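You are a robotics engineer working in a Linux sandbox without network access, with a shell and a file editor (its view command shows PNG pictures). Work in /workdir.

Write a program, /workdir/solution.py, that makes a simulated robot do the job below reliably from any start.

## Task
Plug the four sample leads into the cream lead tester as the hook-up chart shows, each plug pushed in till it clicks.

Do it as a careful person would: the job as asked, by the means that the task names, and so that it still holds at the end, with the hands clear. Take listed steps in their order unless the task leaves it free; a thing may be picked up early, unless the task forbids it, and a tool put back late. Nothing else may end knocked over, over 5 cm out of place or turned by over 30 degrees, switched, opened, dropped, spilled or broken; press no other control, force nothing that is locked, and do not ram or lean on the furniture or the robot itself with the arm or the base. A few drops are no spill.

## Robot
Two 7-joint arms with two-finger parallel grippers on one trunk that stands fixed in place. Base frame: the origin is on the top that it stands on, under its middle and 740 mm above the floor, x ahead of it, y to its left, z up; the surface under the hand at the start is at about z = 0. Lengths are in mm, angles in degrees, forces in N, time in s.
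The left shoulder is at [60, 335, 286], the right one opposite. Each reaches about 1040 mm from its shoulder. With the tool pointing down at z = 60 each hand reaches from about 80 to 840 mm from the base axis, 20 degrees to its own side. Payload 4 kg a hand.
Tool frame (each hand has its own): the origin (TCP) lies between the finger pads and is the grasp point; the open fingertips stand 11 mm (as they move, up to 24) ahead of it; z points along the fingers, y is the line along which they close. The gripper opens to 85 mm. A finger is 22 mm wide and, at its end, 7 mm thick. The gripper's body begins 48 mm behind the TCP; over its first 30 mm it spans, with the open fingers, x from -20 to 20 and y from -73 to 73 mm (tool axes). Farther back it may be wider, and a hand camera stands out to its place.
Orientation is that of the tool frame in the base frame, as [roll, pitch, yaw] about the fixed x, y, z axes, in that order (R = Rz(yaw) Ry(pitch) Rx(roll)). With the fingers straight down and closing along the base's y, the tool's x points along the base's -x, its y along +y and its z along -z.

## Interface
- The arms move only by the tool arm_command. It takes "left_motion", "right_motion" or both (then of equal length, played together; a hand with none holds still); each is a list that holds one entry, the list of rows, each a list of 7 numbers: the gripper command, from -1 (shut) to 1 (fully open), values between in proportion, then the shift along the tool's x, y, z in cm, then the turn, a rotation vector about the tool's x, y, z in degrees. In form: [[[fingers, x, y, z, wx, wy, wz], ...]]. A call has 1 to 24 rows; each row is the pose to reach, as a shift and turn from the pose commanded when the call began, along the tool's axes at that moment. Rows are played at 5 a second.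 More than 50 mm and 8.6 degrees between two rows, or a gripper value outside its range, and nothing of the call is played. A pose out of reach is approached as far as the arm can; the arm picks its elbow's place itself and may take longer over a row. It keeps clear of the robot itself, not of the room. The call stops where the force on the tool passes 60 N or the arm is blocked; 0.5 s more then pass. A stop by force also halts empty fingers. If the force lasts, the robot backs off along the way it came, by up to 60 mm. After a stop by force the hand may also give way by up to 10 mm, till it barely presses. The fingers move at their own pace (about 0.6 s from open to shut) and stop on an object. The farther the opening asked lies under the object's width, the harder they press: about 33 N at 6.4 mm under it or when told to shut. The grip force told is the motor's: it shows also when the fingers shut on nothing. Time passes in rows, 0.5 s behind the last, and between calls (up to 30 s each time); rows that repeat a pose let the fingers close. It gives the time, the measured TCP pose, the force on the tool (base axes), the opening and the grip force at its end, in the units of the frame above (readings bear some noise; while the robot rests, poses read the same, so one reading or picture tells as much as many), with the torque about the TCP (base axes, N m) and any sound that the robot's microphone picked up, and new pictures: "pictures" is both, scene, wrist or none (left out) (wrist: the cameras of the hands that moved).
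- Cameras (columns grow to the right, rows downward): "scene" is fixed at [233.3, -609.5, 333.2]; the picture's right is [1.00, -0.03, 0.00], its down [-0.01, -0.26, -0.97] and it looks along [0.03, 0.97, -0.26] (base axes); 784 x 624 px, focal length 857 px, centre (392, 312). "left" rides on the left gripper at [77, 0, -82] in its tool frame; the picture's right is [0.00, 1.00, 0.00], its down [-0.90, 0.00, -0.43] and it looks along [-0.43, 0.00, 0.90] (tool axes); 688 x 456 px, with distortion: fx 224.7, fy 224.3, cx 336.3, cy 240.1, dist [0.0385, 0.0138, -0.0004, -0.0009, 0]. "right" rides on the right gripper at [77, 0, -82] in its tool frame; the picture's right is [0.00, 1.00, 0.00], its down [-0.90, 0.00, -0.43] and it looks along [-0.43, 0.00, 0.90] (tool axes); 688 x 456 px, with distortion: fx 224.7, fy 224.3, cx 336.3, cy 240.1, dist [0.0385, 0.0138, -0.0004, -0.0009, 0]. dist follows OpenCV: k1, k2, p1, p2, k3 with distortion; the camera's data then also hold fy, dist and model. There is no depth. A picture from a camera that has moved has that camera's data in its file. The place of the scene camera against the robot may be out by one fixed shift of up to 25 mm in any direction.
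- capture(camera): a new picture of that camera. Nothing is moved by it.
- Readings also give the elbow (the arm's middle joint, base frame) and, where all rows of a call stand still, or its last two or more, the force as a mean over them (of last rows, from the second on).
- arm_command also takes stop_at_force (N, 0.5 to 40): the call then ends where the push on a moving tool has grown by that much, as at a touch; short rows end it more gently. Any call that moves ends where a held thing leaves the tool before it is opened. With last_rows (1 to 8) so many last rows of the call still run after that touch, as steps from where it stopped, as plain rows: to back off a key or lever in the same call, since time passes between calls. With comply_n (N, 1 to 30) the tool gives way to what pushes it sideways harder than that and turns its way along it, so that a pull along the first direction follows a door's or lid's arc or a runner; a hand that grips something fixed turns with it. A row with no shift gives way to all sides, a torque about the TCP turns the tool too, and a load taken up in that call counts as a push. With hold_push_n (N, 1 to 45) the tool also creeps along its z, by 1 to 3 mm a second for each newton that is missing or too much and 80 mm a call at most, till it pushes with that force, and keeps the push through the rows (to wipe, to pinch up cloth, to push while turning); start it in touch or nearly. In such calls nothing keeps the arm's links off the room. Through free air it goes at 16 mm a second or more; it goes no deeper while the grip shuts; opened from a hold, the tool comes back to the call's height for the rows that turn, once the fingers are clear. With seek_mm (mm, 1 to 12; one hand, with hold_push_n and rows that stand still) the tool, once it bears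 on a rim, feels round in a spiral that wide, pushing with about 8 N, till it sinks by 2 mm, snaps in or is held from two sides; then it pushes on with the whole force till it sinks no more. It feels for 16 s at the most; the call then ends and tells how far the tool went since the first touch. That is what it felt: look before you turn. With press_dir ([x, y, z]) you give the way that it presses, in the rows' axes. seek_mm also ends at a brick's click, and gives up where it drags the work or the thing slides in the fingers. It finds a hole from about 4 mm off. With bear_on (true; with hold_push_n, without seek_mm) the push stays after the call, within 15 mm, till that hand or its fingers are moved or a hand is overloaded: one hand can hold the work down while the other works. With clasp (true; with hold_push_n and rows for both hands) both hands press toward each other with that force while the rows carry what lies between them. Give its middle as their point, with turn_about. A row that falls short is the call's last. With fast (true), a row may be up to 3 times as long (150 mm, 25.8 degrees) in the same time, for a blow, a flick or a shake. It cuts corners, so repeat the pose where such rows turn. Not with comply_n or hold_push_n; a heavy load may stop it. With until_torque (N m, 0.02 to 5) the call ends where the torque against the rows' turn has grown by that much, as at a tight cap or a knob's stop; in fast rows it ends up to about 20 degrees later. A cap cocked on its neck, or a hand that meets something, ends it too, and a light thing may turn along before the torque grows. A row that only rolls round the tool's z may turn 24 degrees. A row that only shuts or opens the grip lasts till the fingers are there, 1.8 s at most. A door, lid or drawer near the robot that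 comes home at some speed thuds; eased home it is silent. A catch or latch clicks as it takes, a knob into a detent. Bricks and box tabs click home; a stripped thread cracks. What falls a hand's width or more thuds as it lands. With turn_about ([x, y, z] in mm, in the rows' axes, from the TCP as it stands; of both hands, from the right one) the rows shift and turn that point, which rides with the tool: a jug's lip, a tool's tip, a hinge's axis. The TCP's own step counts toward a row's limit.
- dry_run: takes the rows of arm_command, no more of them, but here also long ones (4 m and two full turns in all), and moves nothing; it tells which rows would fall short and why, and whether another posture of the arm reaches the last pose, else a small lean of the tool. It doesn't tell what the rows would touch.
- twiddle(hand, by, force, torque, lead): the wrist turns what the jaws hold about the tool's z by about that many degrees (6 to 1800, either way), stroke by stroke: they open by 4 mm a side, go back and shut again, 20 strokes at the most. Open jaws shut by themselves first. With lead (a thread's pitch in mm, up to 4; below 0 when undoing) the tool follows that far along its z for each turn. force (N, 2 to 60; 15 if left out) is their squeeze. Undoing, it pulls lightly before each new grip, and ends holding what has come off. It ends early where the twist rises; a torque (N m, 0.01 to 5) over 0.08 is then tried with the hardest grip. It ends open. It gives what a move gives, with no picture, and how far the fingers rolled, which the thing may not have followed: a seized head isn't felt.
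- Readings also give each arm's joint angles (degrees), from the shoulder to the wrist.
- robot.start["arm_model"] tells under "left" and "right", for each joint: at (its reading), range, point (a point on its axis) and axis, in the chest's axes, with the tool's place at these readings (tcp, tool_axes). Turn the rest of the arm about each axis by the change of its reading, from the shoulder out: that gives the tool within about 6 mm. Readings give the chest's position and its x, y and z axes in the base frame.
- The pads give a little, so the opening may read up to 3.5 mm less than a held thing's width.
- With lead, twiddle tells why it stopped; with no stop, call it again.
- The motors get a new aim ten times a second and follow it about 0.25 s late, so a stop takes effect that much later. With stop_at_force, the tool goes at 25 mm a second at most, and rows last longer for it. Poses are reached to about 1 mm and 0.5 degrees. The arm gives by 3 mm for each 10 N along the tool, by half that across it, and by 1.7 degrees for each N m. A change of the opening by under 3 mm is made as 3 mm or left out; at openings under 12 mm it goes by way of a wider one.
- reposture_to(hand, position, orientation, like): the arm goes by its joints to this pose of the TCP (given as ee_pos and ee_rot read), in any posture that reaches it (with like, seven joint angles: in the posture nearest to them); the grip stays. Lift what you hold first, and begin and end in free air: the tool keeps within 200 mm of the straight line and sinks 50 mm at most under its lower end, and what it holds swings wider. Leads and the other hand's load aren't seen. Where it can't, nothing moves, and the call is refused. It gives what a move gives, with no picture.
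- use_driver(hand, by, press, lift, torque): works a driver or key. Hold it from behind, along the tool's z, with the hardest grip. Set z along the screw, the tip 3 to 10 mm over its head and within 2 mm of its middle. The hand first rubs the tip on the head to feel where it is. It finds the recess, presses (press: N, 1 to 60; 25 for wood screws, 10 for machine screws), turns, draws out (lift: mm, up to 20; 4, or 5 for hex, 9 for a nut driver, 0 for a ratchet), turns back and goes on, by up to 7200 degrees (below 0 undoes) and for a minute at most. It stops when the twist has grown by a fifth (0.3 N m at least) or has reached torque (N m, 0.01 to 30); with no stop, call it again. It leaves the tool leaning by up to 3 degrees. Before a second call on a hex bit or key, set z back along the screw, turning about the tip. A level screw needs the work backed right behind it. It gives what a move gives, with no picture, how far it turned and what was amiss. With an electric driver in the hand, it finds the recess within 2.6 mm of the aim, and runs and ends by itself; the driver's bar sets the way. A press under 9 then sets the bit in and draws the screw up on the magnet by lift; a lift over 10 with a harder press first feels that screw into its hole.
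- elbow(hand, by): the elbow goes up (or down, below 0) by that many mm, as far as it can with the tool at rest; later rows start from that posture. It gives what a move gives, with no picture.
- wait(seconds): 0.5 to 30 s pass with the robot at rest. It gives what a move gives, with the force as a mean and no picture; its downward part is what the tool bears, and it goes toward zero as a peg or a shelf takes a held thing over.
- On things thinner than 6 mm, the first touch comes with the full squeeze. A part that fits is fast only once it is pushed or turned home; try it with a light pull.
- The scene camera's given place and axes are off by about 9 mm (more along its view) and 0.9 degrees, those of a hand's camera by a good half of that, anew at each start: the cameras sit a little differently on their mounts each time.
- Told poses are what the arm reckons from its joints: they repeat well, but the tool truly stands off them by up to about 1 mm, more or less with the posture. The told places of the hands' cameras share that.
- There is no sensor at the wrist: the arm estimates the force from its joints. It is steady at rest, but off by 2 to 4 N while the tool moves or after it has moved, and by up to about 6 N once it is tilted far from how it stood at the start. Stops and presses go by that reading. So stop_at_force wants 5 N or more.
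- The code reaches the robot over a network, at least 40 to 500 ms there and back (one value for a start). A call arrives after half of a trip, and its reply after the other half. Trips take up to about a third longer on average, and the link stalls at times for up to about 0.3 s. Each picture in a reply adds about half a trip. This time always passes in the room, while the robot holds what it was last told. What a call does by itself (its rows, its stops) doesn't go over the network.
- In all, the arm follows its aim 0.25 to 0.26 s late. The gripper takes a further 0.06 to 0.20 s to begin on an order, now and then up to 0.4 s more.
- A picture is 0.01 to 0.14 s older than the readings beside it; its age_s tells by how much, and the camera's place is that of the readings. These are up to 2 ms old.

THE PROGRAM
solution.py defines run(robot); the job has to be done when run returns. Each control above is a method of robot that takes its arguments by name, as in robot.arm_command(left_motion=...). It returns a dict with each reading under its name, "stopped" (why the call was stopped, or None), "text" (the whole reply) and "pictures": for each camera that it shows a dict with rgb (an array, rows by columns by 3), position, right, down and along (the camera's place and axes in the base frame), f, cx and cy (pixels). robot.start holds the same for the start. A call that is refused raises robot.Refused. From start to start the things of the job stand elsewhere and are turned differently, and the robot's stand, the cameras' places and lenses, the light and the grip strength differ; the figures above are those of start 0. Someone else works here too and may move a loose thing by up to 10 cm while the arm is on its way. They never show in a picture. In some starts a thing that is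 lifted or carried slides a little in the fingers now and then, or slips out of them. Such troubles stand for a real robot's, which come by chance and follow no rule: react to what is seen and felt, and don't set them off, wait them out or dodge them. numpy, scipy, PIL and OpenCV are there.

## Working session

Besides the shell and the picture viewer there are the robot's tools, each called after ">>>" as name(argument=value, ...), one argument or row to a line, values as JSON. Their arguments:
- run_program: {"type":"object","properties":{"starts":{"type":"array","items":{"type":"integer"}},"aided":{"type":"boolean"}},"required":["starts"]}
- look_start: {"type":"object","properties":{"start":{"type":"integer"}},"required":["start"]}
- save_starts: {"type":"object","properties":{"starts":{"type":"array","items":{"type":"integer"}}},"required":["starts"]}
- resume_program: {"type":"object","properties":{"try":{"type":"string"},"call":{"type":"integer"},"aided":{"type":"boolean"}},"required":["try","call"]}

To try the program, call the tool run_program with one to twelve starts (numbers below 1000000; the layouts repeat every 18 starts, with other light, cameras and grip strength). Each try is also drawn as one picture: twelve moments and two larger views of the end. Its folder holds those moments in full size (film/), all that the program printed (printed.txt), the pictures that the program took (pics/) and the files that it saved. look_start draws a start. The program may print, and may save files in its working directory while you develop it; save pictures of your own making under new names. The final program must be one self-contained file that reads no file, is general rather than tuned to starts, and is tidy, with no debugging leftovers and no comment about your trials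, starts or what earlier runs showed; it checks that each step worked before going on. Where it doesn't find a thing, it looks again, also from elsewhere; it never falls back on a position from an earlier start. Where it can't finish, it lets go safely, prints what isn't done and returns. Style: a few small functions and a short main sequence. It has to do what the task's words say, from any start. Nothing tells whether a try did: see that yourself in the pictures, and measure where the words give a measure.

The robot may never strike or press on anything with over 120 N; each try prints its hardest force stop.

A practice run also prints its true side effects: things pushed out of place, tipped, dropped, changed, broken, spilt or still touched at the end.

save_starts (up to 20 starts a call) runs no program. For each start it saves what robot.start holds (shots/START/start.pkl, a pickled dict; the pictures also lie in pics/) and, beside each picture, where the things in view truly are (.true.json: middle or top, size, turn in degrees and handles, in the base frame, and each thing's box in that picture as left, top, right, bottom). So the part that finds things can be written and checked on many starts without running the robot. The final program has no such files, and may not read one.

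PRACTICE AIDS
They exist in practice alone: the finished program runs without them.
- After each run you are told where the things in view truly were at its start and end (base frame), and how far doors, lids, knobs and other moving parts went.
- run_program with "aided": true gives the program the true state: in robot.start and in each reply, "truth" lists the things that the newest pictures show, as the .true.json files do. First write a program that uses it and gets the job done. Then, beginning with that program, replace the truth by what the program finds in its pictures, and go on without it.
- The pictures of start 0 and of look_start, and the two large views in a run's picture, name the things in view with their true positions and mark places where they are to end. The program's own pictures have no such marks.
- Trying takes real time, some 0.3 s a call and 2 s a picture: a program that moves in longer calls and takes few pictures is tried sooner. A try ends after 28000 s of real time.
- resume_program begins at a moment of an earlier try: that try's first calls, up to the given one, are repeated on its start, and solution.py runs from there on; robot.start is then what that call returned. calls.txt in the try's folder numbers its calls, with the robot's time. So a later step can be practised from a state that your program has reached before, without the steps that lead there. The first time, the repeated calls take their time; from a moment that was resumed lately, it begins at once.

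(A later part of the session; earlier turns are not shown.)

>>> run_program(
  starts=[100,101,102,103,104,105,106,107,108,109],
)

```text
start 100: the program ran to its end; ended at 872 s after 353 calls; force stops 0; side effects: none; picture: runs/032_start100/film.png
truly, at the start (base frame, mm): red sample lead middle [250.0, 144.0, 3.0]; red lead plug middle [347.0, 136.0, 6.0], turned -108.0 degrees; red lead plug middle [333.0, 94.0, 6.0], turned -108.0 degrees; black sample lead middle [272.0, 48.0, 3.0]; black lead plug middle [361.0, 12.0, 6.0], turned -125.0 degrees; black lead plug middle [336.0, -24.0, 6.0], turned -125.0 degrees; yellow sample lead middle [221.0, -69.0, 3.0]; yellow lead plug middle [317.0, -76.0, 6.0], turned -107.0 degrees; yellow lead plug middle [304.0, -118.0, 6.0], turned -107.0 degrees; white sample lead middle [365.0, -276.0, 3.0]; white lead plug middle [460.0, -260.0, 6.0], turned -94.0 degrees; white lead plug middle [457.0, -304.0, 6.0], turned -94.0 degrees; cream lead tester middle [445.0, -66.0, 40.0], turned -91.0 degrees; hook-up chart middle [593.0, -114.0, 140.0], turned -85.0 degrees; green terminal block middle [383.0, -385.0, 20.0], turned -90.0 degrees; orange fuse carrier middle [335.0, -385.0, 20.0], turned -90.0 degrees
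truly, at the end (base frame, mm): red sample lead middle [325.0, -65.0, 36.0]; red lead plug middle [388.0, -170.0, 45.0], turned -92.0 degrees; red lead plug middle [390.0, 39.0, 45.0], turned -88.0 degrees; black sample lead middle [307.0, -61.0, 24.0]; black lead plug middle [390.0, -32.0, 45.0], turned -92.0 degrees; black lead plug middle [389.0, -134.0, 45.0], turned -92.0 degrees; yellow sample lead middle [307.0, -18.0, 31.0]; yellow lead plug middle [392.0, 75.0, 45.0], turned -88.0 degrees; yellow lead plug middle [389.0, -98.0, 45.0], turned -91.0 degrees; white sample lead middle [325.0, -98.0, 37.0]; white lead plug middle [387.0, -205.0, 45.0], turned -93.0 degrees; white lead plug middle [391.0, 4.0, 45.0], turned -91.0 degrees; blue relay board middle [335.0, -485.0, 22.0], turned -90.0 degrees; blue relay board middle [287.0, -485.0, 22.0], turned -90.0 degrees; orange terminal block middle [383.0, -485.0, 20.0], turned -90.0 degrees; green lamp board middle [335.0, -435.0, 24.0], turned -90.0 degrees
All four leads are plugged in.

start 101: the program ran to its end; ended at 787 s after 332 calls; force stops 0; side effects: none; picture: runs/032_start101/film.png
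truly, at the start (base frame, mm): red sample lead middle [185.0, 158.0, 3.0]; red lead plug middle [283.0, 179.0, 6.0], turned -85.0 degrees; red lead plug middle [275.0, 140.0, 6.0], turned -87.0 degrees; black sample lead middle [180.0, 87.0, 3.0]; black lead plug middle [276.0, 89.0, 6.0], turned -101.0 degrees; black lead plug middle [269.0, 50.0, 6.0], turned -100.0 degrees; yellow sample lead middle [146.0, -15.0, 3.0]; yellow lead plug middle [243.0, -21.0, 6.0], turned -107.0 degrees; yellow lead plug middle [230.0, -63.0, 6.0], turned -107.0 degrees; white sample lead middle [169.0, -195.0, 3.0]; white lead plug middle [259.0, -160.0, 6.0], turned -82.0 degrees; white lead plug middle [265.0, -204.0, 6.0], turned -82.0 degrees; hook-up chart middle [521.0, -40.0, 140.0], turned -86.0 degrees; cream lead tester middle [375.0, 13.0, 40.0], turned -91.0 degrees; green terminal block middle [283.0, -335.0, 20.0], turned -90.0 degrees; orange fuse carrier middle [235.0, -335.0, 20.0], turned -90.0 degrees
truly, at the end (base frame, mm): red sample lead middle [244.0, 15.0, 32.0]; red lead plug middle [320.0, 119.0, 45.0], turned -89.0 degrees; red lead plug middle [319.0, -91.0, 45.0], turned -91.0 degrees; black sample lead middle [238.0, 17.0, 25.0]; black lead plug middle [320.0, 47.0, 45.0], turned -91.0 degrees; black lead plug middle [319.0, -55.0, 45.0], turned -92.0 degrees; yellow sample lead middle [238.0, 63.0, 28.0]; yellow lead plug middle [321.0, 155.0, 45.0], turned -89.0 degrees; yellow lead plug middle [319.0, -19.0, 44.0], turned -90.0 degrees; white sample lead middle [254.0, -19.0, 36.0]; white lead plug middle [317.0, -126.0, 45.0], turned -93.0 degrees; white lead plug middle [320.0, 83.0, 45.0], turned -91.0 degrees; leaflet middle [469.0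, -640.0, 133.0], turned -90.0 degrees; orange terminal block middle [283.0, -435.0, 20.0], turned -90.0 degrees; blue relay board middle [235.0, -435.0, 22.0], turned -90.0 degrees; red lamp board middle [283.0, -385.0, 24.0], turned -90.0 degrees
All four leads are plugged in.

start 102: the program ran to its end; ended at 966 s after 389 calls; force stops 0; side effects: none; picture: runs/032_start102/film.png
truly, at the start (base frame, mm): red sample lead middle [323.0, 140.0, 3.0]; red lead plug middle [413.0, 175.0, 6.0], turned -82.0 degrees; red lead plug middle [420.0, 131.0, 6.0], turned -82.0 degrees; black sample lead middle [223.0, 31.0, 3.0]; black lead plug middle [319.0, 38.0, 6.0], turned -99.0 degrees; black lead plug middle [312.0, -5.0, 6.0], turned -99.0 degrees; yellow sample lead middle [218.0, -87.0, 3.0]; yellow lead plug middle [314.0, -96.0, 6.0], turned -108.0 degrees; yellow lead plug middle [301.0, -137.0, 6.0], turned -108.0 degrees; white sample lead middle [210.0, -243.0, 3.0]; white lead plug middle [306.0, -231.0, 6.0], turned -96.0 degrees; white lead plug middle [301.0, -275.0, 6.0], turned -96.0 degrees; hook-up chart middle [588.0, 16.0, 140.0], turned -82.0 degrees; cream lead tester middle [410.0, -59.0, 40.0], turned -90.0 degrees; green terminal block middle [333.0, -385.0, 20.0], turned -90.0 degrees; red lamp board middle [333.0, -435.0, 24.0], turned -90.0 degrees
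truly, at the end (base frame, mm): red sample lead middle [291.0, -59.0, 39.0]; red lead plug middle [354.0, -164.0, 45.0], turned -92.0 degrees; red lead plug middle [354.0, 45.0, 45.0], turned -89.0 degrees; black sample lead middle [271.0, -58.0, 25.0]; black lead plug middle [354.0, -26.0, 45.0], turned -91.0 degrees; black lead plug middle [354.0, -128.0, 45.0], turned -91.0 degrees; yellow sample lead middle [271.0, -15.0, 29.0]; yellow lead plug middle [354.0, 81.0, 45.0], turned -87.0 degrees; yellow lead plug middle [354.0, -92.0, 45.0], turned -90.0 degrees; white sample lead middle [278.0, -94.0, 35.0]; white lead plug middle [354.0, 9.0, 45.0], turned -89.0 degrees; white lead plug middle [354.0, -200.0, 46.0], turned -90.0 degrees; orange terminal block middle [333.0, -485.0, 20.0], turned -90.0 degrees; blue relay board middle [285.0, -485.0, 22.0], turned -90.0 degrees; red lamp board middle [333.0, -435.0, 24.0], turned -90.0 degrees; blue relay board middle [237.0, -485.0, 22.0], turned -90.0 degrees
All four leads are plugged in.

start 103: the program ran to its end; ended at 734 s after 318 calls; force stops 0; side effects: none; picture: runs/032_start103/film.png
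truly, at the start (base frame, mm): red sample lead middle [112.0, 207.0, 3.0]; red lead plug middle [204.0, 181.0, 6.0], turned -119.0 degrees; red lead plug middle [183.0, 142.0, 6.0], turned -119.0 degrees; black sample lead middle [125.0, 74.0, 3.0]; black lead plug middle [220.0, 89.0, 6.0], turned -94.0 degrees; black lead plug middle [217.0, 45.0, 6.0], turned -94.0 degrees; yellow sample lead middle [148.0, 3.0, 3.0]; yellow lead plug middle [245.0, 7.0, 6.0], turned -101.0 degrees; yellow lead plug middle [237.0, -36.0, 6.0], turned -101.0 degrees; white sample lead middle [85.0, -83.0, 3.0]; white lead plug middle [177.0, -53.0, 6.0], turned -85.0 degrees; white lead plug middle [181.0, -97.0, 6.0], turned -85.0 degrees; cream lead tester middle [343.0, 38.0, 40.0], turned -91.0 degrees; hook-up chart middle [504.0, 122.0, 140.0], turned -81.0 degrees; green terminal block middle [283.0, -285.0, 20.0], turned -90.0 degrees; brown wire reel middle [520.0, 404.0, 25.0], turned -90.0 degrees
truly, at the end (base frame, mm): red sample lead middle [212.0, 39.0, 31.0]; red lead plug middle [289.0, 143.0, 45.0], turned -90.0 degrees; red lead plug middle [286.0, -66.0, 45.0], turned -92.0 degrees; black sample lead middle [198.0, 23.0, 23.0]; black lead plug middle [288.0, 71.0, 45.0], turned -91.0 degrees; black lead plug middle [286.0, -30.0, 45.0], turned -91.0 degrees; yellow sample lead middle [205.0, 93.0, 30.0]; yellow lead plug middle [290.0, 179.0, 45.0], turned -90.0 degrees; yellow lead plug middle [287.0, 6.0, 45.0], turned -92.0 degrees; white sample lead middle [211.0, 4.0, 34.0]; white lead plug middle [289.0, 107.0, 45.0], turned -91.0 degrees; white lead plug middle [285.0, -103.0, 45.0], turned -91.0 degrees; leaflet middle [469.0, -590.0, 133.0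], turned -90.0 degrees; orange terminal block middle [283.0, -385.0, 20.0], turned -90.0 degrees; green controller board middle [210.0, -590.0, 16.0], turned -90.0 degrees; green wire reel middle [520.0, 560.0, 25.0], turned -90.0 degrees
All four leads are plugged in.

start 104: the program ran to its end; ended at 981 s after 396 calls; force stops 0; side effects: none; picture: runs/032_start104/film.png
truly, at the start (base frame, mm): red sample lead middle [279.0, 119.0, 3.0]; red lead plug middle [366.0, 161.0, 6.0], turned -77.0 degrees; red lead plug middle [375.0, 118.0, 6.0], turned -77.0 degrees; black sample lead middle [164.0, -29.0, 4.0]; black lead plug middle [256.0, 5.0, 6.0], turned -83.0 degrees; black lead plug middle [259.0, -41.0, 8.0], turned -82.0 degrees; yellow sample lead middle [221.0, -67.0, 3.0]; yellow lead plug middle [317.0, -71.0, 6.0], turned -106.0 degrees; yellow lead plug middle [306.0, -113.0, 6.0], turned -107.0 degrees; white sample lead middle [167.0, -194.0, 3.0]; white lead plug middle [260.0, -169.0, 6.0], turned -88.0 degrees; white lead plug middle [261.0, -213.0, 6.0], turned -88.0 degrees; hook-up chart middle [571.0, -95.0, 140.0], turned -91.0 degrees; cream lead tester middle [410.0, -78.0, 40.0], turned -87.0 degrees; green terminal block middle [333.0, -385.0, 20.0], turned -90.0 degrees; brown wire reel middle [570.0, 304.0, 25.0], turned -90.0 degrees
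truly, at the end (base frame, mm): red sample lead middle [290.0, -85.0, 36.0]; red lead plug middle [360.0, -186.0, 45.0], turned -87.0 degrees; red lead plug middle [349.0, 24.0, 45.0], turned -86.0 degrees; black sample lead middle [272.0, -76.0, 26.0]; black lead plug middle [353.0, -48.0, 45.0], turned -88.0 degrees; black lead plug middle [358.0, -149.0, 45.0], turned -90.0 degrees; yellow sample lead middle [273.0, -40.0, 25.0]; yellow lead plug middle [347.0, 59.0, 45.0], turned -85.0 degrees; yellow lead plug middle [356.0, -114.0, 45.0], turned -88.0 degrees; white sample lead middle [281.0, -122.0, 32.0]; white lead plug middle [351.0, -12.0, 45.0], turned -86.0 degrees; white lead plug middle [361.0, -222.0, 45.0], turned -88.0 degrees; orange terminal block middle [333.0, -485.0, 20.0], turned -90.0 degrees; blue relay board middle [285.0, -485.0, 22.0], turned -90.0 degrees; red lamp board middle [333.0, -435.0, 24.0], turned -90.0 degrees; blue relay board middle [237.0, -485.0, 22.0], turned -90.0 degrees
the right hand did not get to its place (out of reach)
All four leads are plugged in.

start 105: the program ran to its end; ended at 812 s after 353 calls; force stops 0; side effects: none; picture: runs/032_start105/film.png
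truly, at the start (base frame, mm): red sample lead middle [97.0, 114.0, 3.0]; red lead plug middle [189.0, 83.0, 6.0], turned -121.0 degrees; red lead plug middle [166.0, 46.0, 6.0], turned -121.0 degrees; black sample lead middle [137.0, -2.0, 3.0]; black lead plug middle [226.0, 36.0, 6.0], turned -80.0 degrees; black lead plug middle [234.0, -7.0, 6.0], turned -80.0 degrees; yellow sample lead middle [150.0, -102.0, 3.0]; yellow lead plug middle [247.0, -97.0, 6.0], turned -100.0 degrees; yellow lead plug middle [239.0, -140.0, 6.0], turned -100.0 degrees; white sample lead middle [256.0, -224.0, 3.0]; white lead plug middle [346.0, -260.0, 6.0], turned -125.0 degrees; white lead plug middle [320.0, -296.0, 6.0], turned -125.0 degrees; hook-up chart middle [521.0, 35.0, 140.0], turned -82.0 degrees; green terminal block middle [283.0, -385.0, 20.0], turned -90.0 degrees; red lamp board middle [283.0, -435.0, 24.0], turned -90.0 degrees; cream lead tester middle [352.0, -55.0, 40.0], turned -94.0 degrees
truly, at the end (base frame, mm): red sample lead middle [221.0, -46.0, 34.0]; red lead plug middle [304.0, 53.0, 45.0], turned -92.0 degrees; red lead plug middle [289.0, -156.0, 45.0], turned -95.0 degrees; black sample lead middle [209.0, -52.0, 25.0]; black lead plug middle [299.0, -18.0, 45.0], turned -94.0 degrees; black lead plug middle [292.0, -119.0, 45.0], turned -97.0 degrees; yellow sample lead middle [221.0, -10.0, 31.0]; yellow lead plug middle [307.0, 89.0, 45.0], turned -93.0 degrees; yellow lead plug middle [294.0, -84.0, 44.0], turned -93.0 degrees; white sample lead middle [217.0, -82.0, 36.0]; white lead plug middle [301.0, 17.0, 45.0], turned -93.0 degrees; white lead plug middle [287.0, -192.0, 45.0], turned -94.0 degrees; leaflet middle [469.0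, -690.0, 133.0], turned -90.0 degrees; orange terminal block middle [283.0, -485.0, 20.0], turned -90.0 degrees; blue relay board middle [235.0, -485.0, 22.0], turned -90.0 degrees; red lamp board middle [283.0, -435.0, 24.0], turned -90.0 degrees
All four leads are plugged in.

start 106: the program ran to its end; ended at 986 s after 356 calls; force stops 0; side effects: none; picture: runs/032_start106/film.png
truly, at the start (base frame, mm): red sample lead middle [205.0, 203.0, 3.0]; red lead plug middle [302.0, 206.0, 6.0], turned -101.0 degrees; red lead plug middle [293.0, 163.0, 6.0], turned -101.0 degrees; black sample lead middle [187.0, 22.0, 3.0]; black lead plug middle [280.0, 49.0, 6.0], turned -86.0 degrees; black lead plug middle [283.0, 5.0, 6.0], turned -87.0 degrees; yellow sample lead middle [191.0, -46.0, 3.0]; yellow lead plug middle [288.0, -57.0, 6.0], turned -110.0 degrees; yellow lead plug middle [273.0, -98.0, 6.0], turned -111.0 degrees; white sample lead middle [219.0, -199.0, 3.0]; white lead plug middle [306.0, -157.0, 6.0], turned -77.0 degrees; white lead plug middle [316.0, -200.0, 6.0], turned -77.0 degrees; cream lead tester middle [405.0, 14.0, 40.0], turned -88.0 degrees; hook-up chart middle [560.0, -20.0, 140.0], turned -98.0 degrees; green terminal block middle [333.0, -335.0, 20.0], turned -90.0 degrees; red lamp board middle [333.0, -385.0, 24.0], turned -90.0 degrees
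truly, at the end (base frame, mm): red sample lead middle [286.0, 11.0, 42.0]; red lead plug middle [353.0, -92.0, 45.0], turned -91.0 degrees; red lead plug middle [347.0, 117.0, 45.0], turned -86.0 degrees; black sample lead middle [261.0, -2.0, 22.0]; black lead plug middle [349.0, 45.0, 45.0], turned -88.0 degrees; black lead plug middle [351.0, -56.0, 45.0], turned -89.0 degrees; yellow sample lead middle [266.0, 63.0, 27.0]; yellow lead plug middle [346.0, 153.0, 45.0], turned -87.0 degrees; yellow lead plug middle [351.0, -20.0, 45.0], turned -89.0 degrees; white sample lead middle [275.0, -24.0, 34.0]; white lead plug middle [348.0, 81.0, 45.0], turned -88.0 degrees; white lead plug middle [354.0, -129.0, 45.0], turned -88.0 degrees; leaflet middle [519.0, -640.0, 133.0], turned -90.0 degrees; orange terminal block middle [333.0, -435.0, 20.0], turned -90.0 degrees; blue relay board middle [285.0, -435.0, 22.0], turned -90.0 degrees; blue relay board middle [237.0, -435.0, 22.0], turned -90.0 degrees
All four leads are plugged in.

start 107: the program ran to its end; ended at 981 s after 364 calls; force stops 0; side effects: none; picture: runs/032_start107/film.png
truly, at the start (base frame, mm): red sample lead middle [222.0, 202.0, 3.0]; red lead plug middle [314.0, 172.0, 6.0], turned -121.0 degrees; red lead plug middle [291.0, 135.0, 6.0], turned -121.0 degrees; black sample lead middle [262.0, 72.0, 3.0]; black lead plug middle [358.0, 78.0, 6.0], turned -99.0 degrees; black lead plug middle [351.0, 35.0, 6.0], turned -99.0 degrees; yellow sample lead middle [220.0, -93.0, 3.0]; yellow lead plug middle [302.0, -40.0, 6.0], turned -71.0 degrees; yellow lead plug middle [317.0, -82.0, 6.0], turned -71.0 degrees; white sample lead middle [362.0, -258.0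, 3.0]; white lead plug middle [449.0, -216.0, 6.0], turned -77.0 degrees; white lead plug middle [459.0, -259.0, 6.0], turned -77.0 degrees; hook-up chart middle [630.0, -84.0, 140.0], turned -98.0 degrees; cream lead tester middle [460.0, -13.0, 40.0], turned -93.0 degrees; green terminal block middle [383.0, -335.0, 20.0], turned -90.0 degrees; red lamp board middle [383.0, -385.0, 24.0], turned -90.0 degrees
truly, at the end (base frame, mm): red sample lead middle [341.0, -8.0, 37.0]; red lead plug middle [399.0, -115.0, 45.0], turned -94.0 degrees; red lead plug middle [410.0, 94.0, 45.0], turned -90.0 degrees; black sample lead middle [321.0, -6.0, 25.0]; black lead plug middle [406.0, 23.0, 45.0], turned -93.0 degrees; black lead plug middle [401.0, -79.0, 45.0], turned -95.0 degrees; yellow sample lead middle [324.0, 39.0, 31.0]; yellow lead plug middle [412.0, 130.0, 45.0], turned -91.0 degrees; yellow lead plug middle [403.0, -43.0, 45.0], turned -93.0 degrees; white sample lead middle [339.0, -42.0, 38.0]; white lead plug middle [397.0, -151.0, 45.0], turned -95.0 degrees; white lead plug middle [408.0, 59.0, 46.0], turned -93.0 degrees; blue relay board middle [335.0, -435.0, 22.0], turned -90.0 degrees; blue relay board middle [287.0, -435.0, 22.0], turned -90.0 degrees; orange terminal block middle [383.0, -435.0, 20.0], turned -90.0 degrees; leaflet middle [569.0, -640.0, 133.0], turned -90.0 degrees
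All four leads are plugged in.

start 108: the program ran to its end; ended at 819 s after 329 calls; force stops 0; side effects: none; picture: runs/032_start108/film.png
truly, at the start (base frame, mm): red sample lead middle [225.0, 301.0, 3.0]; red lead plug middle [321.0, 291.0, 6.0], turned -109.0 degrees; red lead plug middle [306.0, 249.0, 6.0], turned -109.0 degrees; black sample lead middle [200.0, 163.0, 3.0]; black lead plug middle [296.0, 170.0, 6.0], turned -99.0 degrees; black lead plug middle [289.0, 126.0, 6.0], turned -99.0 degrees; yellow sample lead middle [164.0, 55.0, 3.0]; yellow lead plug middle [259.0, 75.0, 6.0], turned -91.0 degrees; yellow lead plug middle [258.0, 31.0, 6.0], turned -91.0 degrees; white sample lead middle [137.0, -46.0, 3.0]; white lead plug middle [226.0, -9.0, 6.0], turned -81.0 degrees; white lead plug middle [233.0, -53.0, 6.0], turned -81.0 degrees; orange wire reel middle [582.0, 532.0, 25.0], turned -90.0 degrees; brown wire reel middle [570.0, 454.0, 25.0], turned -90.0 degrees; green wire reel middle [570.0, 610.0, 25.0], turned -90.0 degrees; cream lead tester middle [413.0, 48.0, 40.0], turned -88.0 degrees
truly, at the end (base frame, mm): red sample lead middle [291.0, 43.0, 41.0]; red lead plug middle [361.0, -59.0, 45.0], turned -88.0 degrees; red lead plug middle [354.0, 150.0, 45.0], turned -87.0 degrees; black sample lead middle [269.0, 22.0, 24.0]; black lead plug middle [356.0, 78.0, 45.0], turned -87.0 degrees; black lead plug middle [360.0, -23.0, 45.0], turned -88.0 degrees; yellow sample lead middle [274.0, 96.0, 24.0]; yellow lead plug middle [352.0, 186.0, 45.0], turned -86.0 degrees; yellow lead plug middle [359.0, 13.0, 45.0], turned -88.0 degrees; white sample lead middle [283.0, 6.0, 33.0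]; white lead plug middle [355.0, 114.0, 45.0], turned -87.0 degrees; white lead plug middle [363.0, -95.0, 45.0], turned -88.0 degrees; leaflet middle [519.0, -540.0, 133.0], turned -90.0 degrees; green controller board middle [260.0, -540.0, 16.0], turned -90.0 degrees; orange terminal block middle [333.0, -335.0, 20.0], turned -90.0 degrees; blue relay board middle [285.0, -335.0, 22.0], turned -90.0 degrees
All four leads are plugged in.

start 109: the program ran to its end; ended at 869 s after 329 calls; force stops 0; side effects: none; picture: runs/032_start109/film.png
truly, at the start (base frame, mm): red sample lead middle [256.0, 61.0, 4.0]; red lead plug middle [314.0, 138.0, 6.0], turned -52.0 degrees; red lead plug middle [343.0, 104.0, 6.0], turned -49.0 degrees; black sample lead middle [251.0, 30.0, 5.0]; black lead plug middle [345.0, 32.0, 7.0], turned -100.0 degrees; black lead plug middle [341.0, -1.0, 6.0], turned -98.0 degrees; yellow sample lead middle [248.0, -80.0, 3.0]; yellow lead plug middle [340.0, -48.0, 6.0], turned -84.0 degrees; yellow lead plug middle [344.0, -92.0, 6.0], turned -84.0 degrees; white sample lead middle [265.0, -217.0, 3.0]; white lead plug middle [354.0, -181.0, 6.0], turned -81.0 degrees; white lead plug middle [361.0, -224.0, 6.0], turned -81.0 degrees; cream lead tester middle [443.0, -24.0, 40.0], turned -91.0 degrees; hook-up chart middle [618.0, -32.0, 140.0], turned -75.0 degrees; green terminal block middle [383.0, -335.0, 20.0], turned -90.0 degrees; orange fuse carrier middle [335.0, -335.0, 20.0], turned -90.0 degrees
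truly, at the end (base frame, mm): red sample lead middle [313.0, -20.0, 31.0]; red lead plug middle [389.0, 82.0, 45.0], turned -90.0 degrees; red lead plug middle [385.0, -127.0, 45.0], turned -93.0 degrees; black sample lead middle [304.0, -19.0, 25.0]; black lead plug middle [388.0, 10.0, 45.0], turned -91.0 degrees; black lead plug middle [386.0, -91.0, 45.0], turned -93.0 degrees; yellow sample lead middle [306.0, 24.0, 27.0]; yellow lead plug middle [389.0, 117.0, 45.0], turned -88.0 degrees; yellow lead plug middle [387.0, -56.0, 45.0], turned -91.0 degrees; white sample lead middle [311.0, -57.0, 33.0]; white lead plug middle [388.0, 46.0, 45.0], turned -90.0 degrees; white lead plug middle [385.0, -164.0, 45.0], turned -91.0 degrees; blue relay board middle [335.0, -435.0, 22.0], turned -90.0 degrees; blue relay board middle [287.0, -435.0, 22.0], turned -90.0 degrees; orange terminal block middle [383.0, -435.0, 20.0], turned -90.0 degrees; green controller board middle [310.0, -640.0, 16.0], turned -90.0 degrees
All four leads are plugged in.
```

```bash
cd /workdir; ls runs/032_start104 runs/032_start104/film; sed -n '50,53p' runs/032_start104/calls.txt | cut -c1-250; grep -c -i snap runs/032_*/calls.txt; python3 - <<'E'
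import cv2,glob,numpy as np
ims=[]
for d in sorted(glob.glob('runs/032_*')):
    im=cv2.imread(sorted(glob.glob(d+'/pics/*.png'),key=lambda f:int(f.split('/')[-1].split('_')[0]))[-2])[40:340,60:630].copy()
    cv2.putText(im,d[-3:],(4,20),0,.7,(0,0,255),2); ims.append(im)
ims+= [np.zeros_like(ims[0])]*2
cv2.imwrite('v/a.png',cv2.resize(np.vstack([np.hstack(ims[i:i+3]) for i in range(0,12,3)]),None,fx=.85,fy=.85,interpolation=cv2.INTER_AREA))
E
```

```text
runs/032_start104:
calls.txt
film
film.png
pics
printed.txt
solution.py

runs/032_start104/film:
00_0s.png
01_50s.png
02_81s.png
03_120s.png
04_169s.png
05_240s.png
06_299s.png
07_418s.png
08_581s.png
09_755s.png
10_839s.png
11_981s.png
50 131.4 s arm_command
51 134.4 s arm_command
52 137.3 s arm_command
53 142.0 s reposture_to
runs/032_start100/calls.txt:0
runs/032_start101/calls.txt:0
runs/032_start102/calls.txt:0
runs/032_start103/calls.txt:0
runs/032_start104/calls.txt:0
runs/032_start105/calls.txt:0
runs/032_start106/calls.txt:0
runs/032_start107/calls.txt:0
runs/032_start108/calls.txt:0
runs/032_start109/calls.txt:0
```

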